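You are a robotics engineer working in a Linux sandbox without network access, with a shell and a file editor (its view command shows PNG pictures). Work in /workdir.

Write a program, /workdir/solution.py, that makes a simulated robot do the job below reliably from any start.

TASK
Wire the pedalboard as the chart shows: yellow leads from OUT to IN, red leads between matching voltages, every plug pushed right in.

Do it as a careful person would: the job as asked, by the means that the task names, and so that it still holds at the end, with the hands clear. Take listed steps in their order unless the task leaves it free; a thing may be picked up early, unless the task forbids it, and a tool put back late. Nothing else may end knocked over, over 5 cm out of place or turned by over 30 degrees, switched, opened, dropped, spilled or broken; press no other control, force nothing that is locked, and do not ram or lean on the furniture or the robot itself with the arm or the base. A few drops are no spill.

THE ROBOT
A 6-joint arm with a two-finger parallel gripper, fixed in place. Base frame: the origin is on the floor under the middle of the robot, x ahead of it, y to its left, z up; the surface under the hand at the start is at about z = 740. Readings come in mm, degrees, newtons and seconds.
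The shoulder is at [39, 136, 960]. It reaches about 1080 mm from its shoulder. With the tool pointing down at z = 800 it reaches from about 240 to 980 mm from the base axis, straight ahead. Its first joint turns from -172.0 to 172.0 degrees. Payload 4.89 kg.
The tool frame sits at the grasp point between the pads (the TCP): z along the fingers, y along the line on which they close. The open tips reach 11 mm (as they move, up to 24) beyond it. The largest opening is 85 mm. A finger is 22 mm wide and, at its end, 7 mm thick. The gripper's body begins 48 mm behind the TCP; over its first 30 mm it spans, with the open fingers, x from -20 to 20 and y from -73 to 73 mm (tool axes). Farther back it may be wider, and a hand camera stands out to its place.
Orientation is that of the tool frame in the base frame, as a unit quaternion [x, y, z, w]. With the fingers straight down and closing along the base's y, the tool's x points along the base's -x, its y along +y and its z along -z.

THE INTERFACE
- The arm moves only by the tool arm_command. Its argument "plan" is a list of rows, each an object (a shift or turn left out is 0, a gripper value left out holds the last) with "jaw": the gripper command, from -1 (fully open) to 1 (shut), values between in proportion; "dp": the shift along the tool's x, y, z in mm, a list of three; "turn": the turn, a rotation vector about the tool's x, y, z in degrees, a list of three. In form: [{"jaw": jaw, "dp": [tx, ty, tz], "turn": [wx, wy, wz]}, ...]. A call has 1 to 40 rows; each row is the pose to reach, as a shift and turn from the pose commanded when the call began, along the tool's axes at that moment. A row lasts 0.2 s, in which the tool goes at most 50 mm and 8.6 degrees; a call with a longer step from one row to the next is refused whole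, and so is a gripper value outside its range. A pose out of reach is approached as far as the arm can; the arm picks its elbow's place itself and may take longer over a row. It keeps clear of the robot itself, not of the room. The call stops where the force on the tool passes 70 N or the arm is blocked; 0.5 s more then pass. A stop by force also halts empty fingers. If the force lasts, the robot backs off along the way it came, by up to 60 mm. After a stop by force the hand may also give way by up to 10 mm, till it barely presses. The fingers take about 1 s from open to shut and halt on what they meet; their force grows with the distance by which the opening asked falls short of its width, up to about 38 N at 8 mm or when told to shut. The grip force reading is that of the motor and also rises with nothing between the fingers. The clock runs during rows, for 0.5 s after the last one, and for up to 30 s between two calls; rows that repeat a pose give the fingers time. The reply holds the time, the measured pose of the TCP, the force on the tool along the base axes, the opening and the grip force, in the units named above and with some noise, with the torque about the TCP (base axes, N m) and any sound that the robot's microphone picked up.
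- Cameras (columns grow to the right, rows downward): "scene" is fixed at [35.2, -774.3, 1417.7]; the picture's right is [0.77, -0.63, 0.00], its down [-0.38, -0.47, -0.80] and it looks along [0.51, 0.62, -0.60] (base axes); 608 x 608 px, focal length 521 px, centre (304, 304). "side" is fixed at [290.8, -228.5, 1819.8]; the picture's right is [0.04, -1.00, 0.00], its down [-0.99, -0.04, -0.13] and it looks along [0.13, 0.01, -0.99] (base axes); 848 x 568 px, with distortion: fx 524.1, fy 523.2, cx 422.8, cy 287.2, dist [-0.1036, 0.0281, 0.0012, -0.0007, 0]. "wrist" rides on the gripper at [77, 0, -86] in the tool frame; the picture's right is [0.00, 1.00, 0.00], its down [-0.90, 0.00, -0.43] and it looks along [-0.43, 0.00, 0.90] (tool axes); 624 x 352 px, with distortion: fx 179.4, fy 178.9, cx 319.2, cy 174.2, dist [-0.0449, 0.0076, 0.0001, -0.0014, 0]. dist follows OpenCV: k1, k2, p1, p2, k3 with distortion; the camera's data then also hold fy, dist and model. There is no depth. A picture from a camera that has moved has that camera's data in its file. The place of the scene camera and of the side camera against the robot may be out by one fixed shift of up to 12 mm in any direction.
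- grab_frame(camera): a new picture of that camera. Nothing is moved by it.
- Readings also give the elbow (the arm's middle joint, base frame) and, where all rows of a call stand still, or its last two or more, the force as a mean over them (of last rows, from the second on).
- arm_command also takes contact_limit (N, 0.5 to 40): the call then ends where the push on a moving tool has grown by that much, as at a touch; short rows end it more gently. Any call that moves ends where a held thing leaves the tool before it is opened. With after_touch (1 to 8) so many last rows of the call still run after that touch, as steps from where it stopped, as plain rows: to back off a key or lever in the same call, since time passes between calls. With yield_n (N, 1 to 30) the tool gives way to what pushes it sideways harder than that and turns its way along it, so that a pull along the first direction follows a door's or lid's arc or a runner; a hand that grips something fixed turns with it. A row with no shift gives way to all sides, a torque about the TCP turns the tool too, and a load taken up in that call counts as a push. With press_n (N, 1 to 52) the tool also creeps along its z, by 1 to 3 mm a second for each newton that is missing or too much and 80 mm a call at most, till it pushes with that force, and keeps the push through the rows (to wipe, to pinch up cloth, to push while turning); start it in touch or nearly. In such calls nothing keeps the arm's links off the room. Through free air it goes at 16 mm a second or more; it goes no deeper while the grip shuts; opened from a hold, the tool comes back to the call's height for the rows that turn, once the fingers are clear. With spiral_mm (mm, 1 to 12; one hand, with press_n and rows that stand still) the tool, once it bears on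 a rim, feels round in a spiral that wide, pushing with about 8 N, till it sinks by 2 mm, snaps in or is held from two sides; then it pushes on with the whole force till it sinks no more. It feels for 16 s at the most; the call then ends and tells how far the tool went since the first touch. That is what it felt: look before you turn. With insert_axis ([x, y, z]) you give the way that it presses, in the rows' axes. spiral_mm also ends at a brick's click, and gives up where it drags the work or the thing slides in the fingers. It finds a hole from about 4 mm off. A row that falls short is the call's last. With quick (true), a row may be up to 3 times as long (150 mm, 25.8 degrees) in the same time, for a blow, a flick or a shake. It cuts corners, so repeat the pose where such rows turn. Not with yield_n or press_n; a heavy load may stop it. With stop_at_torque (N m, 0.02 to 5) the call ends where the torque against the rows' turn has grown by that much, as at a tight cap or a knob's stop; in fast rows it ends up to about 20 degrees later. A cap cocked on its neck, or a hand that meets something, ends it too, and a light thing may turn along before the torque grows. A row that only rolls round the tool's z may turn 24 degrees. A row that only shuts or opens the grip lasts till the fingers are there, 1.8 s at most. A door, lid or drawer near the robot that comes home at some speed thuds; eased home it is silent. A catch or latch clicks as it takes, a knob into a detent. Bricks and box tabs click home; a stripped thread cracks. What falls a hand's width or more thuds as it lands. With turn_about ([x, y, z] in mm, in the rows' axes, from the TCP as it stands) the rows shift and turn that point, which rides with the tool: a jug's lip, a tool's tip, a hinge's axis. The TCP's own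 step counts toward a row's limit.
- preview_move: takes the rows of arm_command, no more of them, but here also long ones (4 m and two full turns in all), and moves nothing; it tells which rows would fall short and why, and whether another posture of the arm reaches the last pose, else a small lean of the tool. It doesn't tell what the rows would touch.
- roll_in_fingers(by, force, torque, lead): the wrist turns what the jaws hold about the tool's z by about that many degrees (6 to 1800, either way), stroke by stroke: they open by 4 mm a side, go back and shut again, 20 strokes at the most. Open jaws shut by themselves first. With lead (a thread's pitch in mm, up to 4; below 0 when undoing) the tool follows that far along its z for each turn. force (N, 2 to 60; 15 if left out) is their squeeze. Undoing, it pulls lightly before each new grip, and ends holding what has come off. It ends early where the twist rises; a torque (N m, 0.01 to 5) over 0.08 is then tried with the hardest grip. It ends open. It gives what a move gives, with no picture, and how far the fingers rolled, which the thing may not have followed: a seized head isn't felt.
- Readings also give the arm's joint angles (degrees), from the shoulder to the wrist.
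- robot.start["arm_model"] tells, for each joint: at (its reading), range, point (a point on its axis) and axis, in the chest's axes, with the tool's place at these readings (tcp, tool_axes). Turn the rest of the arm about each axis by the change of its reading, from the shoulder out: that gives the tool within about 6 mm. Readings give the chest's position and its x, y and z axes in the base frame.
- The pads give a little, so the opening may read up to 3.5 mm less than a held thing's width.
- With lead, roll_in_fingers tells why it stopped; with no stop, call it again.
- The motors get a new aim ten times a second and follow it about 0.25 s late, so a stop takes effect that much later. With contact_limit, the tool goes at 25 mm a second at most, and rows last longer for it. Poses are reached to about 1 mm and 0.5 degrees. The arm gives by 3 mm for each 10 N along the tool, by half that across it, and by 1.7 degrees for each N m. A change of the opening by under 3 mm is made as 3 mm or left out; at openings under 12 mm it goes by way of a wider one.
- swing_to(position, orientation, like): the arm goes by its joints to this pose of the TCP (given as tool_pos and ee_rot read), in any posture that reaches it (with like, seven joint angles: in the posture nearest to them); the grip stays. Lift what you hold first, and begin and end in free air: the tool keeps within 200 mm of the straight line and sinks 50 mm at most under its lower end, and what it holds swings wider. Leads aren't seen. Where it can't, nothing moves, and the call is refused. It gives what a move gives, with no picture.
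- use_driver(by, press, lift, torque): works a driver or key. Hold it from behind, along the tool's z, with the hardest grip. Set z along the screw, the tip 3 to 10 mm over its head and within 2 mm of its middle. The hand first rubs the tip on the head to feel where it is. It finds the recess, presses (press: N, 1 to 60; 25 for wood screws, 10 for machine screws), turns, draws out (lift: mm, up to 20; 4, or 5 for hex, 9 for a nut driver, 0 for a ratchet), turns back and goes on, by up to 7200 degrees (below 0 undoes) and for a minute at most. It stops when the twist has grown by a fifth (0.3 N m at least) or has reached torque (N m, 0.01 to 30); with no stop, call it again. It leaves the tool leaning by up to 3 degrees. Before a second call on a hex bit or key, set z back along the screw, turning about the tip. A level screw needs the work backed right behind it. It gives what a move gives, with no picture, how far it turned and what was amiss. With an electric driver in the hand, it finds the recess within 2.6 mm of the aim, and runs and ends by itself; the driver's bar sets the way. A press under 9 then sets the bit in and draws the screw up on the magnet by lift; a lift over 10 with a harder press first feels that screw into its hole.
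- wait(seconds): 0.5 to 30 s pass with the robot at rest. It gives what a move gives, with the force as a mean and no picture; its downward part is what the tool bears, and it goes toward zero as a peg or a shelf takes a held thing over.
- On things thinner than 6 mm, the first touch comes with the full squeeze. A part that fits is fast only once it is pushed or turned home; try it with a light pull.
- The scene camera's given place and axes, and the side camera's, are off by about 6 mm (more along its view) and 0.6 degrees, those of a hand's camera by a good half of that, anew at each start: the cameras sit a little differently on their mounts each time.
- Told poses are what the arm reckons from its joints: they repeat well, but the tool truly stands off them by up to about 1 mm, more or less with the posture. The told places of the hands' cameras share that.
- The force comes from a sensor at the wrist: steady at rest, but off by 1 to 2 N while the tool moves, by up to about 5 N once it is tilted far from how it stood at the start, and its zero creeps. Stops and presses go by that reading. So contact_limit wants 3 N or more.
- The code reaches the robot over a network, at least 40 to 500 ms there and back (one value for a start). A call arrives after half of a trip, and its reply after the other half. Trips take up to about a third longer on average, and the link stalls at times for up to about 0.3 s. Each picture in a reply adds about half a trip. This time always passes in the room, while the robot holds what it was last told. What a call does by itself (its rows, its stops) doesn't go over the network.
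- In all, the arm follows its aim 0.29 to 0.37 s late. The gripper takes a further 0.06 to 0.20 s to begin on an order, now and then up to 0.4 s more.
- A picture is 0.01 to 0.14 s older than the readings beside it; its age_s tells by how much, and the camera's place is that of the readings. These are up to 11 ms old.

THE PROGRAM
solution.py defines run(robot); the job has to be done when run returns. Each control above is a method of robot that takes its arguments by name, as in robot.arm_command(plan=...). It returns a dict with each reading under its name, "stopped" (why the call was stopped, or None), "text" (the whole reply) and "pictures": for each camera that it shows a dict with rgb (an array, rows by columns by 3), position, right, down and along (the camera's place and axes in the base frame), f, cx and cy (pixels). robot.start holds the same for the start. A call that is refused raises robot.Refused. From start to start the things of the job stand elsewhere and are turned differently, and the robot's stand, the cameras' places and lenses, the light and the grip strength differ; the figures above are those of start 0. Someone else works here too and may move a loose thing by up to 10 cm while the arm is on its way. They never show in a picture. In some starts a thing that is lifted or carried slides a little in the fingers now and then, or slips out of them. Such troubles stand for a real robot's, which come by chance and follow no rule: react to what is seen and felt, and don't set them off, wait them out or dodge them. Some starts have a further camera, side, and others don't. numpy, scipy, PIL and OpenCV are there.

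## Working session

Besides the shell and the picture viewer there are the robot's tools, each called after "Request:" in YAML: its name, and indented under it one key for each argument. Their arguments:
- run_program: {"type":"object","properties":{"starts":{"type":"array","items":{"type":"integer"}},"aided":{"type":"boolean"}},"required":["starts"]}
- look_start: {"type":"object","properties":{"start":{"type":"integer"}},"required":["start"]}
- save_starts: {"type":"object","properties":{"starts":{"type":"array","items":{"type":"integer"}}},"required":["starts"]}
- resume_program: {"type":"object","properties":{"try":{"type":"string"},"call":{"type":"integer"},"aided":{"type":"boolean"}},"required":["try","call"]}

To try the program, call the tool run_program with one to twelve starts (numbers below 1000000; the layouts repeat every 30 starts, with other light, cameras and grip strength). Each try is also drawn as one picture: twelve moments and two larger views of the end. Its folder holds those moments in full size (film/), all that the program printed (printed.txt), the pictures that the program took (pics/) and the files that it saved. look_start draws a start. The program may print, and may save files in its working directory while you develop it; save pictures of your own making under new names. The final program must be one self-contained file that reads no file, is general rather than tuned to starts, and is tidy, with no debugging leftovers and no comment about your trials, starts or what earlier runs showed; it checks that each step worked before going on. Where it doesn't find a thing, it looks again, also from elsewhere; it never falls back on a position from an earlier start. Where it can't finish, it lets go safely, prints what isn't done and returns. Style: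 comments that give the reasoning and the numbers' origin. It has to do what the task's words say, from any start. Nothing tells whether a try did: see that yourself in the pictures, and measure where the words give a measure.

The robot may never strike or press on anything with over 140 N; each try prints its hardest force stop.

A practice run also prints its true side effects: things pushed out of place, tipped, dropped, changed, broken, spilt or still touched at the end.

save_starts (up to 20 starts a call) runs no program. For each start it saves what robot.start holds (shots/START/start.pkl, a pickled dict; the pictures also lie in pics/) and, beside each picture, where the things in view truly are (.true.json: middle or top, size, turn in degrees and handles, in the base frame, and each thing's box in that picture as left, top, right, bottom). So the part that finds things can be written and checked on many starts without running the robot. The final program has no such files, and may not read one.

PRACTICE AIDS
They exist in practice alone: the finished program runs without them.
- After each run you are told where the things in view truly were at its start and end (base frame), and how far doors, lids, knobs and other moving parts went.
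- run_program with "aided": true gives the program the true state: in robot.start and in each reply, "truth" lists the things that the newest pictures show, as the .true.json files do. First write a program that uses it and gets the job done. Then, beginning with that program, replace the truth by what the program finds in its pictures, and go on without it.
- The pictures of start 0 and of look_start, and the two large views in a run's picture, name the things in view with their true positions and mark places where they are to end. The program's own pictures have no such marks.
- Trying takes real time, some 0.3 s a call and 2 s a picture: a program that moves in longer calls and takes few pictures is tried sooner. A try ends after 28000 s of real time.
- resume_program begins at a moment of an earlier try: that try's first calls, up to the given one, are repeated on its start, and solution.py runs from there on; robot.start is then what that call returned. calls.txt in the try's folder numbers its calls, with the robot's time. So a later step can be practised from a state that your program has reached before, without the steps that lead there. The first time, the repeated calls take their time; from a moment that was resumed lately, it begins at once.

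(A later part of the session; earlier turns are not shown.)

```bash
cd /workdir && cat src/20_plugs.py
```

```text
# ---------------------------------------------------------------------------------------------
# Finding plugs.
# ---------------------------------------------------------------------------------------------
@dataclass(eq=False)
class Plug:
    """middle is the middle of the barrel, axis points to the pin."""
    kind: Kind
    middle: np.ndarray
    axis: np.ndarray
    quality: float = 1.0

    @property
    def face(self):
        return self.middle + self.kind.barrel / 2 * self.axis

    @property
    def tip(self):
        return self.face + self.kind.pin * self.axis

    @property
    def tail(self):
        return self.middle - (self.kind.barrel / 2 + self.kind.boot) * self.axis

    def moved(self, by):
        return Plug(self.kind, self.middle + by, self.axis, self.quality)

    def to_base(self, pose):
        return Plug(self.kind, pose[0] + pose[1] @ self.middle, pose[1] @ self.axis, self.quality)

    def to_tool(self, pose):
        return Plug(self.kind, (self.middle - pose[0]) @ pose[1], self.axis @ pose[1], self.quality)


def apart(plug, other):
    """Whether these are two plugs, and not two sightings of one."""
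    return np.linalg.norm(plug.middle - other.middle) > 10


def white_balance(views, board):
    """Gains that take a camera's colour cast off, judged by the bare table round the board."""
    spots = board.to_base(grid(np.arange(-380, 381, 20), np.arange(-130, 180, 20), [-BOARD_HEIGHT]))
    spots = spots[box_distance(board.to_local(spots), (0, 0, -BOARD_HEIGHT), (240, 130, 1)) > 0]
    colours = []
    for view in views:
        pixels = view.project(spots)
        colours.append(sample(view.rgb, pixels[view.shows(pixels)]))
    colours = np.concatenate(colours) + 1.0
    wood = np.median(colours / colours[:, 1:2], 0)
    return (np.array(RGB['wood']) / RGB['wood'][1] / wood).astype(np.float32)


def ramp(values, low, high):
    return np.clip((values - low) / (high - low), 0, 1)


def colour_map(view, kind):
    """For each pixel: how much it has the lead's colour, and how much the boot's (both 0 to 1).

    Ratios are used, so that shade doesn't matter. Each ramp runs from what the table or the
    orange pedal give to what the lead gives.
    """
    if kind not in view.cache:
        r, g, b = np.moveaxis(view.rgb * view.gains, -1, 0)
        bright = np.maximum(np.maximum(r, g), b)
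        scale = bright + 12
        if kind is YELLOW:
            colour = ramp((np.minimum(r, g) - b) / scale, 0.30, 0.54) * ramp(g / (r + 1), 0.62, 0.72)
        else:
            colour = ramp((r - np.maximum(g, b)) / scale, 0.22, 0.55) * ramp((g - b) / scale, 0.32, 0.22)
        around = cv2.GaussianBlur(cv2.dilate(bright, np.ones((9, 9))), (0, 0), 3)
        dark = ramp(bright / (around + 1), 0.7, 0.35) * (1 - colour)
        view.cache[kind] = np.stack([colour, dark], -1).astype(np.float32)
    return view.cache[kind]


def plug_quality(views, kind, middles, directions):
    """How much like a plug the pictures look at these poses: about 1 for a real one.

    The barrel has to be coloured and the strips beside it and past its ends not, and the boot
    and the cord's start have to be where they belong.
    """
    half, r = kind.barrel / 2, kind.radius
    barrel = grid(np.linspace(-half + 3, half - 3, 5), (-0.55 * r, 0, 0.55 * r))
    sides = grid(np.linspace(-half + 2, half - 2, 4), (-r - 2.5, r + 2.5))
    ends = grid((-half - 5, half + 5), (-0.7 * r, 0, 0.7 * r))
    boot = grid((-half - 5, -half - 7.5), (0,))
    cord = grid((-half - kind.boot - 3, -half - kind.boot - 6), (0,))
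    spots = np.concatenate([barrel, sides, ends, boot, cord])
    splits = np.cumsum([len(barrel), len(sides), len(ends), len(boot)])
    total, count, worst = 0.0, 0, 9.0
    for view in views:
        across = unit(np.cross(directions, middles - view.position))
        pixels = view.project(middles[..., None, :] + spots[:, :1] * directions[..., None, :]
                              + spots[:, 1:] * across[..., None, :])
        inner, beside, past, black, thin = (part.mean(-2) for part in
                                            np.split(sample(colour_map(view, kind), pixels), splits, -2))
        score = (0.7 * (inner[..., 0] - beside[..., 0] - 0.7 * past[..., 0])
                 + inner[..., 0] * (0.2 * black[..., 1] + 0.15 * thin[..., 0]))
        shown = view.shows(pixels[..., :len(barrel), :]).all(-1)
        total, count = total + score * shown, count + shown
        worst = np.minimum(worst, np.where(shown, score, 9.0))
    return np.where(count >= min(len(views), 2), 0.7 * total / np.maximum(count, 1) + 0.3 * worst, 0.0)


def pixel_rays(view, pixels):
    """Unit rays through pixels, in the base frame."""
    matrix = np.array([[view.focal[0], 0, view.centre[0]], [0, view.focal[1], view.centre[1]], [0, 0, 1]])
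    flat = cv2.undistortPoints(pixels.reshape(-1, 1, 2).astype(float), matrix, np.asarray(view.dist))[:, 0]
    return unit(np.column_stack([flat, np.ones(len(flat))])) @ view.rot.T


def outline_misfit(plug, view, rays, seen):
    """The barrel and the boot, drawn with soft edges along these rays, less what is seen there."""
    kind, offset = plug.kind, plug.middle - view.position
    cosine = rays @ plug.axis
    sine = np.sqrt(np.maximum(1 - cosine ** 2, 0.02))
    aside = np.abs(np.cross(rays, plug.axis) @ offset) / sine       # from the axis to each ray
    along = (cosine * (rays @ offset) - offset @ plug.axis) / sine ** 2
    soft = 2.5 * np.linalg.norm(offset) / view.focal[0]             # edges are 2.5 pixels wide

    def cylinder(middle, half, radius):
        bulge = np.sqrt(np.maximum(radius ** 2 - aside ** 2, 0)) * np.abs(cosine)
        past_end = (np.abs(along - middle) - half) * sine - bulge
        return ramp(radius - aside, -soft / 2, soft / 2) * ramp(-past_end, -soft / 2, soft / 2)

    barrel = cylinder(0.0, kind.barrel / 2, kind.radius)
    boot = cylinder(-(kind.barrel + kind.boot) / 2, kind.boot / 2, 0.55 * kind.radius) * (1 - barrel)
    return np.concatenate([barrel - seen[:, 0], 0.4 * (boot - seen[:, 1])])


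def fit_plug(views, plug, moves, turns, stiffness=0.02):
    """Fits a plug to its outline, moving it only along the moves and turning it toward the turns."""
    kind, data = plug.kind, []
    for view in views:
        ends = view.project(np.array([plug.face, plug.tail]))
        reach = (kind.radius + 5) * view.focal[0] / np.linalg.norm(plug.middle - view.position) * 1.3
        low, high = (ends.min(0) - reach).astype(int), (ends.max(0) + reach).astype(int)
        if view.shows(view.project(plug.middle)) and (high - low).max() < 250:
            pixels = np.stack(np.meshgrid(*map(np.arange, low, high)), -1).reshape(-1, 2).astype(float)
            pixels = pixels[(segment_distance(pixels, *ends) < reach) & view.shows(pixels)]
            data.append((view, pixel_rays(view, pixels), sample(colour_map(view, kind), pixels)))
    if not data:
        return Plug(kind, plug.middle, plug.axis, 0.0)

    def posed(values):      # a turn is counted as mm at 20 mm from the middle
        return Plug(kind, plug.middle + values[:len(moves)] @ moves,
                    unit(plug.axis + values[len(moves):] @ turns / 20.0))

    def misfit(values):
        return np.concatenate([outline_misfit(posed(values), *d) for d in data] + [stiffness * values])

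    fitted = posed(least_squares(lambda x: misfit(x - 10), np.full(len(moves) + len(turns), 10.0),
                                 diff_step=0.01, xtol=1e-3, ftol=1e-4, max_nfev=20).x - 10)
    fitted.quality = float(plug_quality(views, kind, fitted.middle, fitted.axis))
    return fitted


def fit_free(views, plug):
    across = axes(plug.axis, np.array([0.6, 0.48, 0.64])).T[:2]
    return fit_plug(views, plug, np.eye(3), across)


def fit_lying(views, plug):
    return fit_plug(views, plug, np.eye(3)[:2], unit(np.cross(plug.axis, UP))[None])


def barrel_outline(view, plug):
    """Pixels on a barrel's outline, as seen from its cord's side, and the way outward at each."""
    half, radius = plug.kind.barrel / 2, plug.kind.radius
    frame = axes(plug.axis, view.position - plug.middle)
    sides = grid((-87, 87), np.linspace(4 - half, half - 4, 8))       # angle round it, place along it
    rims = np.concatenate([grid((-45, -30, -15, 15, 30, 45), (half,)), grid((115, 125, 235, 245), (-half,))])

    def pixels_of(spots):
        return view.project(plug.middle + (radius * heading(spots[:, 0]) + spots[:, 1:] * UP) @ frame.T)

    pixels = pixels_of(np.concatenate([sides, rims]))
    normals = unit((pixels_of(np.concatenate([sides + (0, 0.1), rims + (1, 0)])) - pixels)[:, ::-1] * (1, -1))
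    return pixels, normals * np.sign(np.sum(normals * (pixels - view.project(plug.middle)), 1))[:, None]


def fit_hanging(view, plug):
    """A hanging plug from one view. Its size tells its distance, so its edges are measured finely:
    each from how the colour passes from inside to outside, which blur doesn't shift."""
    across = axes(plug.axis, view.position - plug.middle).T[:2]
    toward = unit((view.position - plug.middle) * (1, 1, 0))
    steps, values = np.linspace(-3, 3, 25), np.zeros(5)

    def posed(values):
        return Plug(plug.kind, plug.middle + values[:3], unit(plug.axis + values[3:] @ across / 20), plug.quality)

    for _ in range(4):
        pixels, normals = barrel_outline(view, posed(values))
        profile = sample(view.rgb, pixels[:, None] + steps[:, None] * normals[:, None])
        outside = profile[:, -4:].mean(1)
        contrast = profile[:, :4].mean(1) - outside
        inside = np.sum((profile.mean(1) - outside) * contrast, 1) / (np.sum(contrast ** 2, 1) + 1)
        edges = pixels + normals * ((inside - 0.5) * 6.25 + 0.18)[:, None]      # 0.18: its dim border
        weights = np.minimum(np.linalg.norm(contrast, axis=1) / 100, 1) * view.shows(pixels)

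        def misfit(values):     # it hardly leans toward the camera or away from it
            errors = np.sum((barrel_outline(view, posed(values))[0] - edges) * normals, 1)
            return np.append(weights * errors, 10 * posed(values).axis @ toward)

        values = least_squares(misfit, values, loss='soft_l1', f_scale=0.3).x
    return posed(values)


def blob_response(views, kind, points):
    """How much there is a blob of the colour, as thick as a barrel, at each point in all views."""
    response, count = np.full(len(points), 9.0), 0
    for view in views:
        pixels = view.project(points)
        shown = view.shows(pixels)
        if shown.any():
            size = kind.radius * view.focal[0] / np.median(np.linalg.norm(points[shown] - view.position, axis=1))
            colour = colour_map(view, kind)[..., 0]
            blobs = cv2.GaussianBlur(colour, (0, 0), 0.8 * size) - cv2.GaussianBlur(colour, (0, 0), 3 * size)
            response = np.where(shown, np.minimum(response, sample(blobs, pixels)), response)
            count = count + shown
    return np.where(count >= min(len(views), 2), response, 0.0)


def find_plugs(views, kind, points, lying, most=12):
    """The plugs whose barrels are near any of the points, the clearest first.

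    If they are taken to be lying on the table, one view will do; otherwise it takes two.
    """
    if lying:
        directions, nudges = heading(np.arange(0.0, 360.0, 10.0)), grid(*[(-4, -2, 0, 2, 4)] * 2, (0,))
    else:
        index = np.arange(240) + 0.5        # evenly over the sphere, on a golden-angle spiral
        height = 1 - index / 120
        directions = heading(137.508 * index) * np.sqrt(1 - height ** 2)[:, None] + height[:, None] * UP
        nudges = np.concatenate([np.zeros((1, 3)), 3.5 * np.eye(3), -3.5 * np.eye(3)])
    response = blob_response(views, kind, points)
    points, response = points[response > 0.2], response[response > 0.2]
    plugs = []
    for _ in range(3 * most):
        if not len(points) or len(plugs) >= most:
            break
        peak = points[np.argmax(response)]
        middles, tried = np.broadcast_arrays((peak + nudges)[:, None], directions[None])
        scores = plug_quality(views, kind, middles, tried)
        best = np.unravel_index(np.argmax(scores), scores.shape)
        spent = np.linalg.norm(points - peak, axis=1) < 11
        if scores[best] > 0.35:
            plug = (fit_lying if lying else fit_free)(views, Plug(kind, middles[best], tried[best]))
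            if plug.quality > 0.5 and all(apart(plug, other) for other in plugs):
                plugs.append(plug)
                spent |= segment_distance(points, plug.face, plug.tail) < kind.radius + 3
        points, response = points[~spent], response[~spent]
    return sorted(plugs, key=lambda p: -p.quality)


def axial_offset(view, plug, reach=14.0):
    """How much farther along its axis a plug is than was thought; None if it isn't there.

    The step from the barrel to the black boot shows on their centre line against any background.
    """
    kind, half = plug.kind, plug.kind.barrel / 2
    sight = view.position - (plug.middle - half * plug.axis)
    frame = axes(plug.axis, sight)
    rim = kind.radius if sight @ plug.axis > 0 else 0.65 * kind.radius    # from behind: the boot's
    step, boot, barrel = 0.25, 20, 32           # 5 mm of the boot and 8 mm of the barrel are compared
    offsets = np.arange(-reach - boot * step, reach + barrel * step, step)
    local = grid((rim,), (-1.2, 0, 1.2), offsets - half).reshape(3, -1, 3)
    pixels = view.project(plug.middle + local @ frame.T)
    r, g, b = (sample(view.rgb, pixels) * view.gains).mean(0).T
    strength = np.minimum(r, g) - b if kind is YELLOW else r - np.maximum(g, b)
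    colour = sample(colour_map(view, kind), pixels)[..., 0].mean(0)
    bright = np.maximum(r, g)
    best = None
    for i in range(boot, len(offsets) - barrel):
        behind, ahead = slice(i - boot, i - 4), slice(i + 4, i + barrel)
        if (colour[ahead].mean() > 0.6 and strength[behind].mean() < 0.45 * strength[ahead].mean()
                and bright[behind].mean() < 0.6 * bright[ahead].mean() and view.shows(pixels[1, i])):
            rise = strength[i:i + 6].mean() - strength[i - 6:i].mean()
            if best is None or rise > best[0]:
                best = rise, offsets[i] - step / 2


def clutter(views, points):
    """For each point: how much of a lead, of either colour, the views show there (0 to 1)."""
    most = np.zeros(points.shape[:-1])
    for view in views:
        pixels = view.project(points)
        for kind in (YELLOW, RED):
            most = np.maximum(most, sample(colour_map(view, kind), pixels)[..., 0] * view.shows(pixels))
    return most


def bare(views, points):
    """For each point: 1 if the last view that shows it has bare table there, 0 if not, else 0.5."""
    result = np.full(points.shape[:-1], 0.5)
    for view in views:
        pixels = view.project(points)
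        unlike = np.abs(tints(sample(view.rgb, pixels) * view.gains) - tints(RGB['wood']))[..., :2].max(-1)
        result = np.where(view.shows(pixels), ramp(unlike, 0.07, 0.04), result)
    return result


def box_points(low, high, step):
    ranges = [np.arange(a, b + 0.1, step) for a, b in zip(low, high)]
    return np.stack(np.meshgrid(*ranges, indexing='ij'), -1).reshape(-1, 3)
```

```bash
cd /workdir && cat src/30_model.py
```

```text
# ---------------------------------------------------------------------------------------------
# The arm and the room as shapes, to plan with. Poses are (position, rotation matrix), also stacked.
# ---------------------------------------------------------------------------------------------
# Link lengths, from the joint axes in robot.start['arm_model'].
SHOULDER = np.array([60.0, 0.0, 960.0])
UPPER_ARM, FOREARM, FOREARM_SIDE, WRIST_SIDE, WRIST_LINK, HAND = 425.0, 392.0, 7.0, 134.0, 100.0, 242.0

TIP = 24.0                      # the nearly shut fingers reach this far past the TCP
PAD = 11.0                      # half of a finger's width
OPEN = 85.0
CAMERA = np.array([77.0, 0.0, -86.0])
TOOL_DOWN = np.diag([1.0, -1.0, -1.0])


def hand_rotation(azimuth, pitch, tilt=0.0):
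    """The camera on the side azimuth; the fingers swung from straight down toward it by pitch."""
    angles = np.stack(np.broadcast_arrays(azimuth, tilt, -np.asarray(pitch, float)), -1)
    return Rotation.from_euler('ZXY', angles, degrees=True).as_matrix() @ TOOL_DOWN


class Posture:
    """The arm's elbow-up posture for tool poses, and whether it can take them with room to spare."""

    def __init__(self, position, rot):
        z = rot[..., 2]
        self.wrist = position - HAND * z
        reach = self.wrist - SHOULDER
        radius = np.maximum(np.hypot(reach[..., 0], reach[..., 1]), WRIST_SIDE + 1)
        self.pan = azimuth_of(reach) - np.degrees(np.arcsin(WRIST_SIDE / radius))
        out, side = heading(self.pan), heading(self.pan + 90.0)
        link = unit(np.cross(z, side))
        self.roll = np.degrees(np.arctan2(np.sum(np.cross(-link, rot[..., 0]) * z, -1),
                                          np.sum(-link * rot[..., 0], -1)))
        self.knuckle = self.wrist - WRIST_LINK * link
        self.forearm_end = self.knuckle - (WRIST_SIDE - FOREARM_SIDE) * side
        ahead, above = np.sum((self.knuckle - SHOULDER) * out, -1), self.knuckle[..., 2] - SHOULDER[2]
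        self.span = span = np.hypot(ahead, above)
        cosine = (UPPER_ARM ** 2 + span ** 2 - FOREARM ** 2) / (2 * UPPER_ARM * span)
        rise = np.arctan2(above, ahead) + np.arccos(np.clip(cosine, -1, 1))
        self.elbow = (SHOULDER + FOREARM_SIDE * side
                      + UPPER_ARM * (np.cos(rise)[..., None] * out + np.sin(rise)[..., None] * UP))
        # Folded tighter than 185 mm the wrist meets the shoulder; 817 mm is the stretched arm.
        self.possible = ((span > 185) & (span < 800) & (ahead > 120) & (np.abs(self.roll) < 171)
                         & (np.abs(np.sum(z * side, -1)) < 0.94))

    def balls(self):
        """Centres and radii of balls round the wrist's housings and the forearm."""
        forearm = self.elbow - self.forearm_end
        centres = [self.knuckle, (self.knuckle + self.forearm_end) / 2, (self.knuckle + self.wrist) / 2]
        centres += [self.forearm_end + share * forearm for share in (0.0, 0.2, 0.45)]
        return np.stack(centres, -2), np.array([62.0, 48.0, 48.0, 62.0, 45.0, 45.0])


def tip_reach(opening):
    """The fingers move on an arc: wide open they reach 11 mm past the TCP."""
    return TIP - 13.0 * (max(opening - 10.0, 0.0) / 75.0) ** 2


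def hand_balls(opening):
    """Balls (x, y, z, radius) that make up the hand in the tool frame; the first 24 are the pads."""
    tip, gap = tip_reach(opening), opening / 2
    balls = [(x, s * (gap + 3.5), tip - back, 3.5)
             for s in (-1, 1) for x in (-7.5, 0, 7.5) for back in (3.5, 11, 19, 27)]
    for s in (-1, 1):
        for x in (-1, 1):
            balls += [(5 * x, s * (gap + 8), tip - 38, 8), (6 * x, s * (gap + 14), tip - 52, 13),
                      (7 * x, s * (0.3 * opening + 32), -45, 13),
                      (5 * x, s * (0.12 * opening + 47), -66, 15)]
        balls += [(0, 22 * s, -66, 20), (-47, 7 * s, -103, 19), (-47, 7 * s, -122, 19)]   # palm, box
    balls += [(0, 0, z, 40) for z in (-105, -130, -160, -195)] + [(0, 0, -242, 50), (0, 0, -265, 48)]
    balls += [(82, 0, -97, 21), (64, 0, -117, 12), (48, 0, -134, 12)]                 # camera, stalk
    return np.array(balls, float)


def segment_distance(points, start, end):
    along = end - start
    share = np.clip((points - start) @ along / (along @ along + 1e-9), 0, 1)
    return np.linalg.norm(points - start - share[..., None] * along, axis=-1)


def box_distance(points, middle, half):
    out = np.abs(points - middle) - half
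    return np.linalg.norm(np.maximum(out, 0), axis=-1) + np.minimum(out.max(-1), 0)


Clearance = namedtuple('Clearance', 'pads rest table cords wrist')


class Room:
    """What the arm has to keep clear of."""

    def __init__(self, board, chart):
        self.board, self.chart = board, chart
        self.seated = {}        # socket name: the kind of plug that is home in it

    @property
    def table(self):
        return self.board.origin[2] - BOARD_HEIGHT

    def plug_in(self, name, kind):
        """A plug as it stands when it is home in this socket."""
        return Plug(kind, self.board.socket(name) + kind.barrel / 2 * UP, -UP)

    def board_distance(self, points):
        local = self.board.to_local(points)
        distance = box_distance(local, (0, -3, PLATE_HEIGHT - BOARD_HEIGHT - 10), (214, 107, 10))
        distance = np.minimum(distance, box_distance(local, (0, 68, -30), (130, 25, 30)))
        # The pedals are alike and symmetric, so fold them all onto one half of one.
        local[..., 0] = np.abs(np.abs(np.abs(local[..., 0]) - 105.6) - 52.8)
        distance = np.minimum(distance, box_distance(local, (0, -42.5, -30), (44, 58, 30)))
        distance = np.minimum(distance, box_distance(local, (16, -49, 5), (3, 3, 5)) - 5.5)    # knob
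        return np.minimum(distance, box_distance(local, (0, -90, 7), (1, 1, 7)) - 7.5)   # footswitch

    def chart_distance(self, points):
        """To the wedge that the chart fills, and to the wall, which is no nearer than its foot."""
        u, v, z = np.moveaxis(self.chart.to_local(points), -1, 0)
        lean = np.radians(CHART_LEAN)
        out = np.stack([np.abs(u) - CHART_HALF_WIDTH, z * np.sin(lean) - v * np.cos(lean),
                        z - CHART_LENGTH * np.cos(lean)], -1)
        wedge = np.linalg.norm(np.maximum(out, 0), axis=-1) + np.minimum(out.max(-1), 0)
        foot = self.chart.to_base([[s * CHART_HALF_WIDTH, 185.0, 0] for s in (-1, 1)])
        return np.minimum(wedge - 8.0, foot[:, 0].max() - points[..., 0])     # 8: its pose's error

    def distance(self, points, loose=(), skip=()):
        """To the nearest hard thing above the table: with these loose plugs, without those sockets'."""
        distance = np.minimum(self.board_distance(points), self.chart_distance(points))
        for name, kind in self.seated.items():
            if name not in skip:
                foot = self.board.socket(name)
                distance = np.minimum(distance, segment_distance(
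                    points, foot, foot + (kind.barrel + 3) * UP) - kind.radius)
        for plug in loose:
            distance = np.minimum(distance, segment_distance(points, plug.tip, plug.tail) - plug.kind.radius)
        return distance

    def cord_distance(self, points, skip=()):
        """To the cords of the plugs that are in. They give way, but shouldn't be caught."""
        distance = np.full(points.shape[:-1], 999.0)
        local = self.board.to_local(points)
        for pair in PATCHES:        # the stiff yellow ones stand as arches
            count = sum(name in self.seated for name in pair)
            if count and not set(pair) & set(skip):
                middle = (SOCKETS[pair[0]][0] + SOCKETS[pair[1]][0]) / 2
                half = (26, 6, 45) if count == 2 else (34, 14, 55)
                distance = np.minimum(distance, box_distance(local, (middle, 0, 80), half))
        for name, kind in self.seated.items():      # the red ones bend over just above the boot
            if kind is RED and name not in skip:
                distance = np.minimum(distance, box_distance(local, (*SOCKETS[name], 46), (3, 3, 6)) - 5)
        return distance

    def tangle(self, positions, rots):
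        """How deep the fingertips or the camera are in the space where finished power leads may
        stand in loops: up to 90 mm round the line that runs 70 mm over their two sockets."""
        points = np.stack([positions + TIP * rots[..., 2], positions + rots @ CAMERA])
        depth = np.zeros(positions.shape[:-1])
        for pair in FEEDS:
            if all(name in self.seated for name in pair):
                ends = [self.board.socket(name) + 70 * UP for name in pair]
                depth = np.maximum(depth, 90 - segment_distance(points, *ends).min(0))
        return depth

    def clearance(self, position, rot, opening, loose=(), skip=()):
        """How far the pads and the rest of the arm keep off hard things, how far the pads are over
        the table, and the hand and the wrist from the cords; all -99 where the arm can't take the pose.

        The balls round the wrist's housings reach 15 mm lower than these do.
        """
        balls = hand_balls(opening)
        posture = Posture(position, rot)
        arm_centres, arm_radii = posture.balls()
        hand = position[..., None, :] + balls[:, :3] @ np.swapaxes(rot, -1, -2)
        centres, radii = np.concatenate([hand, arm_centres], -2), np.concatenate([balls[:, 3], arm_radii])
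        gaps = self.distance(centres, loose, skip) - radii
        heights = centres[..., 2] - self.table - radii
        found = [gaps[..., :24], np.minimum(gaps, heights)[..., 24:], heights[..., :24],
                 self.cord_distance(hand, skip) - balls[:, 3], self.cord_distance(arm_centres) - arm_radii + 15]
        return Clearance(*(np.where(posture.possible, part.min(-1), -99.0) for part in found))


def hand_angles(position, rot):
    """hand_rotation's angles, the azimuth in the turn that the last joint's stops allow."""
    azimuth, tilt, pitch = Rotation.from_matrix(rot @ TOOL_DOWN).as_euler('ZXY', degrees=True).T
    posture = Posture(position, rot)
    natural = posture.pan + 180.0 - posture.roll
    return np.stack([natural + wrap(azimuth - natural), -pitch, tilt], -1)


def interpolate(poses, step=45.0, turn=8.0):
    """Poses along straight legs through those given (the first left out), each a row's worth."""
    positions, rots = [], []
    for (p0, r0), (p1, r1) in zip(poses, poses[1:]):
        a0, a1 = hand_angles(p0, r0), hand_angles(p1, r1)
        count = int(np.ceil(max(np.linalg.norm(p1 - p0) / step, np.linalg.norm(a1 - a0) / turn, 0.1)))
        while True:
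            shares = np.arange(count + 1)[:, None] / count
            leg = hand_rotation(*(a0 + shares * (a1 - a0)).T)
            turns = Rotation.from_matrix(np.swapaxes(leg[:-1], 1, 2) @ leg[1:]).magnitude()
            if np.degrees(turns.max()) <= turn + 0.2:
                break
            count += 1
        positions.append((p0 + shares * (p1 - p0))[1:])
        rots.append(leg[1:])
    return np.concatenate(positions), np.concatenate(rots)


def viewpoint(target, distance, azimuth, pitch, tilt=0.0):
    """The pose from which the hand camera sees the target a little clear of the fingertips."""
    rot = hand_rotation(azimuth, pitch, tilt)
    sight = np.array([-np.sin(np.radians(12.0)), 0.0, np.cos(np.radians(12.0))])
    return target - rot @ (CAMERA + distance * sight), rot


def grasp_pose(plug, side, angle, depth):
    """The hand on a plug: its z at angle to the plug's axis, leaning out to side, camera outmost.

    One corner of each pad passes the axis by depth (on the table that can be the radius at most).
    The other corner is the lowest part of the hand once the plug is upright, so it stays a few
    mm behind the barrel's face.
    """
    sine, cosine = np.sin(np.radians(angle)), np.cos(np.radians(angle))
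    z, x = cosine * plug.axis - sine * side, sine * plug.axis + cosine * side
    spare = min(plug.kind.barrel - 23.0, 5.0)
    corner = plug.face - min(2 * PAD * sine + spare, plug.kind.barrel - 5.0) * plug.axis - depth * side
    return corner - TIP * z + PAD * x, axes(z, x)


def upright_pose(held, face, azimuth):
    """The pose that holds a plug pin down with its face at a point, the hand leaning to azimuth."""
    rot = hand_rotation(azimuth, -np.degrees(np.arctan2(held.axis[0], held.axis[2])))
    return face - rot @ held.face, rot


def lying_pose(held, middle, azimuth):
    """The pose that lays a plug flat with its middle at a point, its pin toward azimuth."""
    angle = np.degrees(np.arctan2(held.axis[0], held.axis[2]))
    rot = hand_rotation(azimuth + 180.0 * (angle < 0), np.copysign(90.0, angle) - angle)
    return middle - rot @ held.middle, rot


def shifted(pose, by):
    return pose[0] + by, pose[1]
```

```bash
cd /workdir && cat src/35_plan.py src/40_arm.py
```

```text
# ---------------------------------------------------------------------------------------------
# Planning: routes, viewpoints, grasps, and where to lay things.
# ---------------------------------------------------------------------------------------------
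GRASP_ANGLES = (36.0, 42.0, 48.0, 55.0)     # steeper suits the table, flatter suits the sockets
FETCH_ANGLES = (55.0, 72.0, 90.0)           # from either end, for a plug that is only to be moved
HOVER = 4.0                                 # a pin's height over its socket before it goes in
APPROACH = 45.0                             # the last, straight part of the way to a plug

Grasp = namedtuple('Grasp', 'score pose approach direct')
Lean = namedtuple('Lean', 'score azimuth')
Load = namedtuple('Load', 'plug anchor hang', defaults=(None, 0.0))


def work_opening(kind):
    """6 mm to spare on each side of a barrel."""
    return 2 * kind.radius + 12.0


def route_slack(room, positions, rots, opening, load, skip):
    """How much room there is at each pose of a route, for the arm and for what it carries.

    The table counts as higher by the leads on it, and cords count less than hard things.
    """
    free = room.clearance(positions, rots, opening, skip=skip)
    slack = [free.pads + 2, free.rest - 2, np.maximum(free.table - 12, np.minimum(free.table, 2)),
             np.maximum(free.cords, 0.3 * free.cords) + 6, free.wrist + 6]
    if load:
        tip, tail = positions + rots @ load.plug.tip, positions + rots @ load.plug.tail
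        slack += [room.distance(tip, skip=skip), tip[:, 2] - room.table, room.cord_distance(tip, skip) + 6]
        if load.anchor is not None:
            slack.append(load.plug.kind.cord - 10 - np.linalg.norm(tail - load.anchor, axis=1))
        if load.hang:
            below = positions[:, None] - np.linspace(0.5, 1.0, 4)[:, None] * load.hang * UP
            gaps = np.minimum(room.distance(below), room.cord_distance(below))
            slack.append(np.maximum(np.minimum(gaps, below[..., 2] - room.table).min(1) - 8, 0))
    return np.min(slack, 0)


def route_cost(room, corners, opening, load=None, skip=()):
    """Infinite if the route through these poses is tighter on the way than at its ends."""
    positions, rots = interpolate([corners[0], *corners], 15.0, 4.0)
    slack = route_slack(room, positions, rots, opening, load, skip)
    if slack[3:].min(initial=9.0) < np.clip(min(slack[0], slack[-1]), -8.0, 2.0) - 2.0:
        return np.inf
    # The arm cuts corners at speed, so 20 mm of room is worth a detour. Loops of cord catch on
    # fingers that go across, far less on those that go up or down.
    across = np.linalg.norm(np.diff((positions + TIP * rots[..., 2])[:, :2], axis=0), axis=1)
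    return (len(slack) + 2 * len(corners) + 0.03 * np.sum(np.maximum(20 - slack, 0) ** 2)
            + 0.04 * (across + 1) @ room.tangle(positions, rots)[1:])


def cheapest(room, routes, opening, load=None, skip=()):
    """The best of some routes, without its first pose; None if none of them is free."""
    costs = [route_cost(room, corners, opening, load, skip) for corners in routes]
    return routes[np.argmin(costs)][1:] if np.isfinite(min(costs)) else None


def turning_along(points, first, last, rest=None, share=0.0):
    """Poses along a chain of points, the hand's angles going from first to last. If rest is given
    (azimuths at both ends, pitch), they pass through that, which takes this share of the way."""
    lengths = np.cumsum([0.0, *np.linalg.norm(np.diff(points, axis=0), axis=1) + 1e-3])
    knots, angles = [0.0, 1.0], [first, last]
    if rest:
        knots, angles = [0.0, share, 1 - share, 1.0], [first, (rest[0], rest[2], 0), (rest[1], rest[2], 0), last]
    stops = np.union1d(lengths / lengths[-1], knots)
    positions = np.stack([np.interp(stops, lengths / lengths[-1], column) for column in np.transpose(points)], 1)
    return list(zip(positions, hand_rotation(*(np.interp(stops, knots, column) for column in np.transpose(angles)))))


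def plan_route(room, start, goal, opening, load=None, skip=(), via=()):
    """The corners of the cheapest of some up-across-down routes, or None if none of them is free.

    Near the robot the arm reaches best with the fingers straight down, and far from it with the
    hand leaning toward it, so some routes pass through these postures.
    """
    first, last = hand_angles(*start), hand_angles(*goal)
    heights = [(z, z) for z in room.board.origin[2] + np.array([-99, 50, 110, 170, 230, 300])]
    heights += [(start[0][2] + a, goal[0][2] + b) for a, b in ((40, 40), (100, 0), (0, 100), (40, 150))]
    heights = {(max(low, start[0][2]), max(high, goal[0][2])) for low, high in heights}
    turns = [(None, 0.0), *itertools.product([(first[0], last[0], 0.0), (180.0, 180.0, -35.0)], (0.01, 0.35))]
    routes = []
    for (low, high), turn in itertools.product(sorted(heights), turns):
        corners = turning_along([(*start[0][:2], low), *via, (*goal[0][:2], high)], first, last, *turn)
        routes.append([start, *corners[int(low == start[0][2]):len(corners) - int(high == goal[0][2])], goal])
    return (cheapest(room, routes, opening, load, skip)
            or cheapest(room, detours(start, goal, via), opening, load, skip))


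def detours(start, goal, via):
    """Routes for far out, where the stretched arm can't turn the hand: it turns nearer the robot."""
    routes = []
    for nearer, higher, lift in grid((120, 240), (80, 160, 240), (5, 50, 110)):
        ends = [position + higher * UP - nearer * unit((position - SHOULDER) * (1, 1, 0))
                for position in (start[0], *via, goal[0])]
        if via:
            ends[0][2] = ends[1][2] = via[0][2]
        routes.append([start, shifted(start, lift * UP), *turning_along(ends, hand_angles(*start), hand_angles(*goal)),
                       shifted(goal, lift * UP), goal])
    return routes


def plan_carry(room, start, goal, load):
    """The route for a power lead's second plug: up over the first, round, and down from behind.

    A slack cord beside a leaning hand catches on the fingers' knuckles. So the hand stays upright,
    with the cord hanging below it, until the cord's other end is at its back.
    """
    first, last = hand_angles(*start), hand_angles(*goal)
    u, v, _ = room.board.to_local([load.anchor, goal[0]]).T
    routes = []
    for height, pitch in itertools.product((255.0, 220.0, 185.0), (10.0, 0.0, -12.0)):
        apex = room.board.to_base([u[0], v[0], height])
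        behind = room.board.to_base([u.mean(), v.max() + 20, 175.0])
        routes.append([start, (apex, hand_rotation(first[0], pitch)), (apex, hand_rotation(last[0], pitch)),
                       (behind, hand_rotation(last[0], min(pitch, last[1] / 2))), shifted(goal, 100 * UP), goal])
    return next((corners[1:] for corners in routes if np.isfinite(route_cost(room, corners, 12.0, load))), None)


def plan_view(room, target, distance, opening, now, wish):
    """The free pose with a clear sight of the target that scores most, by wish(sights) less the
    hand's turn to get there; None if there is none."""
    angles = grid(np.arange(0, 360, 15), np.arange(-45, 46, 15))
    poses = viewpoint(target, distance, *angles.T)
    sights = unit(target - poses[0] - poses[1] @ CAMERA)
    slack = route_slack(room, *poses, opening, None, ())
    line = target - sights[:, None] * np.linspace(18, distance, 16)[:, None]
    turns = np.abs(hand_angles(*poses) - hand_angles(*now)).sum(1)
    score = (wish(sights) - turns / 600 - 0.03 * np.maximum(25 - slack, 0) - 0.04 * room.tangle(*poses)
             - 0.15 * np.maximum(8 - room.distance(line).min(1), 0) - 0.02 * np.maximum(Posture(*poses).span - 740, 0))
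    best = np.argmax(np.where(slack > 8, score, -np.inf))
    return (poses[0][best], poses[1][best]) if slack[best] > 8 else None


def plan_lean(room, held, name, wish, spread):
    """A score, and the azimuth near wish to which the hand can lean while it plugs in here;
    None if there is no room for it."""
    leans = wish + np.arange(-spread, spread + 1, 7.5)
    faces = room.board.socket(name) + np.array([0.0, 20.0, 45.0])[:, None, None] * UP
    positions, rots = upright_pose(held, faces, leans)
    free = room.clearance(positions, np.broadcast_to(rots, (3, *rots.shape)), 2 * held.kind.radius + 8, skip=(name,))
    slack = np.min([free.pads + 4, free.rest, np.maximum(free.cords, 0.3 * free.cords) + 8, free.wrist + 3], (0, 1))
    stretch = np.maximum(heading(leans)[:, 0], 0)       # leaning away from the robot
    score = np.where(slack > 3, np.minimum(slack, 10) - 0.03 * np.abs(leans - wish) - 6 * stretch, -np.inf)
    return Lean(score.max(), leans[np.argmax(score)]) if slack.max() > 3 else None


def plan_grasp(room, plug, name, loose, views, wish=None, skip=()):
    """The best direct grasp (one to put the plug into this socket with), else the best of any kind;
    None if there is none. The steepest would bring the camera down on the pack at an outlet.

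    Where a loose plug lies too close, a finger is wedged in between: half of its thickness on a
    barrel's round flank rolls that aside. For this the hand goes off the middle.
    """
    reversed_plug = Plug(plug.kind, plug.middle, -plug.axis)
    spacings = [(loose, (0.0,))]
    if any(np.linalg.norm(other.middle - plug.middle) < 70 for other in loose):
        thinned = [replace(other, kind=replace(other.kind, radius=other.kind.radius - 3.5)) for other in loose]
        spacings.append((thinned, (-9.0, -7.0, -5.0, -3.0, 0.0, 3.0, 5.0, 7.0, 9.0)))
    depths = (10.0, plug.kind.radius - 0.7, plug.kind.radius - 2.0)
    for direct, ends, angles in ((True, [plug], GRASP_ANGLES[:-1] if name in OUTLETS else GRASP_ANGLES),
                                 (False, [plug, reversed_plug], FETCH_ANGLES)):
        for spacing in spacings:
            grasps = [Grasp(*best_side(room, *choice, *spacing, views, wish, skip), direct)
                      for choice in itertools.product(ends, angles, depths)]
            best = max(grasps, key=lambda grasp: grasp.score)
            if np.isfinite(best.score):
                return best
    return None


def best_side(room, plug, angle, depth, loose, offsets, views, wish, skip):
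    """Score, pose and approach of the best way round a plug to take it, with the hand off its
    middle by one of the offsets, and near the azimuth wish."""
    kind = plug.kind
    up, aside = axes(plug.axis, UP + 1e-3 * room.board.v).T[:2]
    turns = [0.0] if plug.middle[2] < room.table + 20 else np.radians(np.arange(0.0, 360.0, 15.0))
    turns, off = grid(turns, offsets).T
    sides = np.cos(turns)[:, None] * up + np.sin(turns)[:, None] * aside
    positions, rots = grasp_pose(plug, sides, angle, depth)
    positions = positions + off[:, None] * rots[..., 1]
    approaches = APPROACH * unit(sides + UP)
    way = positions + np.array([0.0, 0.3, 0.65, 1.0])[:, None, None] * approaches
    free = room.clearance(way, np.broadcast_to(rots, (4, *rots.shape)), work_opening(kind), loose, skip)
    free = Clearance(*np.min(free, 1))
    score = (1.5 * np.minimum(free.pads, 4) + 0.8 * np.minimum(free.rest, 12) + 0.3 * np.minimum(free.cords, 0)
             + 0.2 * np.minimum(free.wrist - 15, 0) + 1.2 * min(depth, kind.radius) + 0.3 * depth - 0.15 * angle)
    if wish is not None:
        score -= 0.06 * np.abs(wrap(azimuth_of(rots[..., 0]) - wish))
    if off.any():       # from 5.5 mm on, a finger comes down on the flank of this plug too
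        score -= 10 + 0.2 * np.abs(off) + 1.6 * np.maximum(np.abs(off) - 5.5, 0)
        for other in loose:     # none may come between the fingers as well
            score[segment_distance(positions + TIP * rots[..., 2], other.face, other.tail) < 15] = -np.inf
    else:               # cords that lie where the pads come down would be pinched along
        landing = grid((-PAD, -PAD / 2), (-1, 1), (TIP - 6, TIP)) * (1, work_opening(kind) / 2, 1)
        landing = positions[:, None] + landing @ np.swapaxes(rots, 1, 2)
        score -= 8 * (clutter(views, landing) * (landing[..., 2] < room.table + 12)).max(1)
    fits = (free.pads > -1.0) & (free.rest > 2) & (free.table > 0) & (free.wrist > 0) & (rots[:, 2, 2] < -0.25)
    score = np.where(fits, score, -np.inf)
    index = np.argmax(score)
    return score[index], (positions[index], rots[index]), approaches[index]


def ease_of_taking(room, plug, name, loose, spread):
    """How well a plug that is to be laid like this can be taken, should its cord turn it by spread."""
    grasps = [plan_grasp(room, Plug(plug.kind, plug.middle - 15 * plug.axis, heading(azimuth_of(plug.axis) + turn)),
                         name, loose, []) for turn in (-spread, 0, spread)]
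    return np.mean([grasp.score if grasp and grasp.direct else -10.0 for grasp in grasps])


def plan_put_down(room, held, name, now, loose, views):
    """Poses that lay a whole lead on a bare part of the table, its cord trailing; None if there is none."""
    kind, places = held.kind, []
    trail = kind.cord / 2 + 30
    area = box_points((-trail, -60, -kind.radius), (60, 60, -kind.radius), 6)
    for u, v, turn in grid((-440, -380, -320, -260, 260, 320, 380, 440), np.arange(-180, 181, 45), range(0, 360, 30)):
        plug = Plug(kind, room.board.to_base([u, v, kind.radius - BOARD_HEIGHT]), heading(room.board.facing + turn))
        spot = plug.middle + area @ axes(UP, plug.axis).T
        if room.distance(spot[::7]).min() > 5:
            places.append((150 * bare(views, spot).mean() - np.linalg.norm(plug.middle - now) / 40, plug))
    ways = []
    for score, plug in sorted(places, key=lambda place: -place[0]):
        down = lying_pose(held, plug.middle + 1.5 * UP, azimuth_of(plug.axis))
        way = [shifted(down, kind.hang * UP - 0.6 * trail * plug.axis), shifted(down, 25 * UP - 15 * plug.axis), down]
        if route_slack(room, *interpolate([way[0], *way], 15.0), work_opening(kind), None, ()).min() > 0:
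            ways.append((score + 2 * ease_of_taking(room, plug, name, loose, 35), way))
        if len(ways) == 30:
            break
    return max(ways, key=lambda way: way[0])[1] if ways else None


def laying_places(room, first, second, loose, views, ways):
    """Where a power lead's free end can lie while the other is in the first socket, each with a
    score for how well it can be taken to the second; the best first.

    ways are the ones to try: the bearing and the distance from the socket, and the plug's turn off that bearing.
    """
    socket, places = room.board.socket(first), []
    for bearing, distance, turn in ways:
        away = heading(bearing)
        plug = Plug(RED, np.append((socket + distance * away)[:2], room.table + RED.radius), heading(bearing + turn))
        spot = plug.middle + box_points((-40, -20, 0), (70, 20, 0), 4) @ axes(UP, plug.axis).T
        cord = socket + np.linspace(15, 150, 20)[:, None] * away + 35 * UP
        # Nearer the robot than the pedals, the table may end.
        if (room.board.to_local(spot)[:, 1].min() > -110 and room.distance(spot).min() > 5
                and min(room.distance(cord, skip=(first,)).min(), room.cord_distance(cord, (first,)).min()) > 6):
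            places.append((ease_of_taking(room, plug, second, loose, 12) - 60 * clutter(views, spot).mean()
                           - 0.05 * abs(turn), plug))
    return sorted(places, key=lambda place: -place[0])


def plan_laying(room, first, second, loose, views, held):
    """For a power lead on its way to the first socket: how its free end will lie, the hand's
    lean at the socket, and the way there; None if there is none.

    Dragged behind the plug that is held, the free end comes to lie 240 mm away, pointing away.
    The cord has to leave the hand at its back, so the hand must be able to lean the other way.
    """
    plans, ways = [], grid(np.arange(0.0, 360.0, 7.5), (240.0,), (0.0,))
    for score, laid in laying_places(room, first, second, loose, views, ways):
        lean = plan_lean(room, held, first, azimuth_of(-laid.axis), 60)
        over = room.board.socket(first) + (RED.pin + HOVER) * UP
        way = lean and plan_drag(room, held, laid, upright_pose(held, over, lean.azimuth))
        if way:
            plans.append((score + 0.5 * lean.score, laid, lean.azimuth, way))
    return max(plans, key=lambda plan: plan[0])[1:] if plans else None


def plan_turning(room, first, second, loose, views, held, start):
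    """For a free end that is held the wrong way: the poses that lay it down again nearby, turned
    so that it can be taken the right way; None if there are none."""
    anchor = room.plug_in(first, RED).tail
    bearing = azimuth_of(start[0] - anchor)
    for spread in (np.arange(-20.0, 21.0, 10.0), np.arange(-180.0, 180.0, 15.0)):
        ways = grid(bearing + spread, (225.0,), (-60.0, -45.0, -30.0, 0.0, 30.0, 45.0, 60.0))
        for score, laid in laying_places(room, first, second, loose, views, ways)[:12]:
            down = lying_pose(held, laid.middle + 1.5 * UP, azimuth_of(laid.axis))
            free = room.clearance(*down, work_opening(RED), loose)
            if score > -5 and min(free.pads, free.rest, free.wrist) > 2:
                corners = plan_route(room, start, shifted(down, 25 * UP), 12.0, Load(held, anchor), (first,))
                if corners:
                    return [*corners, shifted(down, 10 * UP), down]
    return None


def plan_drag(room, held, laid, hover):
    """Poses that lower a hanging plug to the table beyond laid, tip it over and drag it there."""
    touch = laid.tip + 25 * laid.axis
    tipped, end = touch + (RED.hang - 40) * UP - 15 * laid.axis, hover[0] + 12 * UP
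    points = [touch + (RED.hang + 20) * UP, tipped, 0.3 * tipped + 0.7 * end, end]
    last, ways = hand_angles(*hover), []
    for share, pitch in itertools.product((0.0, 0.5, 1.0), (last[1], 0.0)):
        first = (last[0] + share * (180.0 - last[0]), pitch, 0.0)
        way = [*turning_along(points[:3], first, last), (points[3], hover[1]), hover]
        slack = route_slack(room, *interpolate([way[0], *way], 15.0, 4.0), 12.0, Load(held), ())
        if slack.min() > 1:
            ways.append((share + np.mean(np.maximum(20 - slack, 0)), len(ways), way))
    return min(ways)[2] if ways else None


# ---------------------------------------------------------------------------------------------
# The robot.
# ---------------------------------------------------------------------------------------------
class Setback(Exception):
    """A step didn't work; whoever catches this looks again and makes a new plan."""


class Arm:
    """Absolute poses on top of the robot's relative rows. pose is the one last commanded."""

    def __init__(self, robot):
        self.robot = robot
        self.reading = robot.start
        self.pose = self.measured
        self.opening = OPEN
        self.astray = False         # whether the robot's commanded pose may be off ours
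        self.tare = np.zeros(3)     # the force reading with nothing touched
        self.snapped = False        # whether a plug was heard to snap home since this was reset
        self.correction, self.gains = np.zeros(6), 1.0      # of the hand camera

    @property
    def measured(self):
        return (np.array(self.reading['tool_pos'], float),
                Rotation.from_quat(self.reading['ee_rot']).as_matrix())

    @property
    def force(self):
        return np.array(self.reading.get('mean force', self.reading['ft_force']), float)

    @property
    def load(self):
        return self.force - self.tare

    @property
    def width(self):
        return self.reading['gripper_width']

    def rows(self, positions, rots):
        position, rot = self.pose
        turns = Rotation.from_matrix(rot.T @ rots).as_rotvec(degrees=True)
        return [{'dp': shift.tolist(), 'turn': turn.tolist(), 'jaw': 1.0 - 2.0 * self.opening / OPEN}
                for shift, turn in zip((positions - position) @ rot, turns)]

    def command(self, positions, rots, **options):
        """One call. True if it ran through all of its rows."""
        try:
            self.reading = self.robot.arm_command(plan=self.rows(positions, rots), **options)
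        except self.robot.Refused as refusal:
            raise Setback(f'a move was refused ({refusal})') from None
        self.snapped |= any(line.startswith('heard') and 'snap' in line
                            for line in self.reading['text'].splitlines())
        whole = not self.reading['stopped'] and 'out of reach' not in self.reading['text']
        self.pose = positions[-1], rots[-1]
        if not whole or 'press_n' in options:
            self.pose, self.astray = self.measured, True
        trace(self, len(positions), options)  # DEV
        return whole

    def resync(self):
        """In free air: counts from where the tool is, which takes out the arm's 1 mm of error.

        After a stop our commanded pose may be off the robot's, turn and all.
        """
        if self.astray:
            self.shift(np.zeros(3), settle=2)
            log('RESYNC', (self.measured[0] - self.pose[0]).round(1))  # DEV
        self.pose = self.measured if self.astray else (self.measured[0], self.pose[1])
        self.astray = False

    def follow(self, positions, rots, **options):
        """Any number of rows. True if the arm got through them without a stop."""
        while len(positions):
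            # A call takes 40 rows, and a row's turn is ambiguous from half a turn on.
            turned = Rotation.from_matrix(self.pose[1].T @ rots[:40]).magnitude() > np.radians(170)
            count = np.argmax(turned) if turned.any() else 40
            if not self.command(positions[:count], rots[:count], **options):
                return False
            positions, rots = positions[count:], rots[count:]
        return True

    def move(self, *poses, step=45.0, turn=8.0, settle=0, **options):
        """Straight legs through the poses, and settle more rows at the last."""
        return self.follow(*interpolate([self.pose, *poses, *[poses[-1]] * settle], step, turn), **options)

    def shift(self, by, **options):
        return self.move((self.pose[0] + by, self.pose[1]), **options)

    def grip(self, opening):
        self.opening = opening
        self.shift(np.zeros(3), settle=1)

    def look(self, camera='wrist'):
        reply = self.robot.grab_frame(camera=camera)
        picture = reply['pictures'][camera]
        self.truth = reply.get('truth')  # DEV
        keep(self, picture, camera)  # DEV
        return self.view(picture, camera)

    def view(self, picture, camera):
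        if camera != 'wrist':
            return View(picture)
        return View(picture, (self.measured, self.width), self.correction, self.gains)
```

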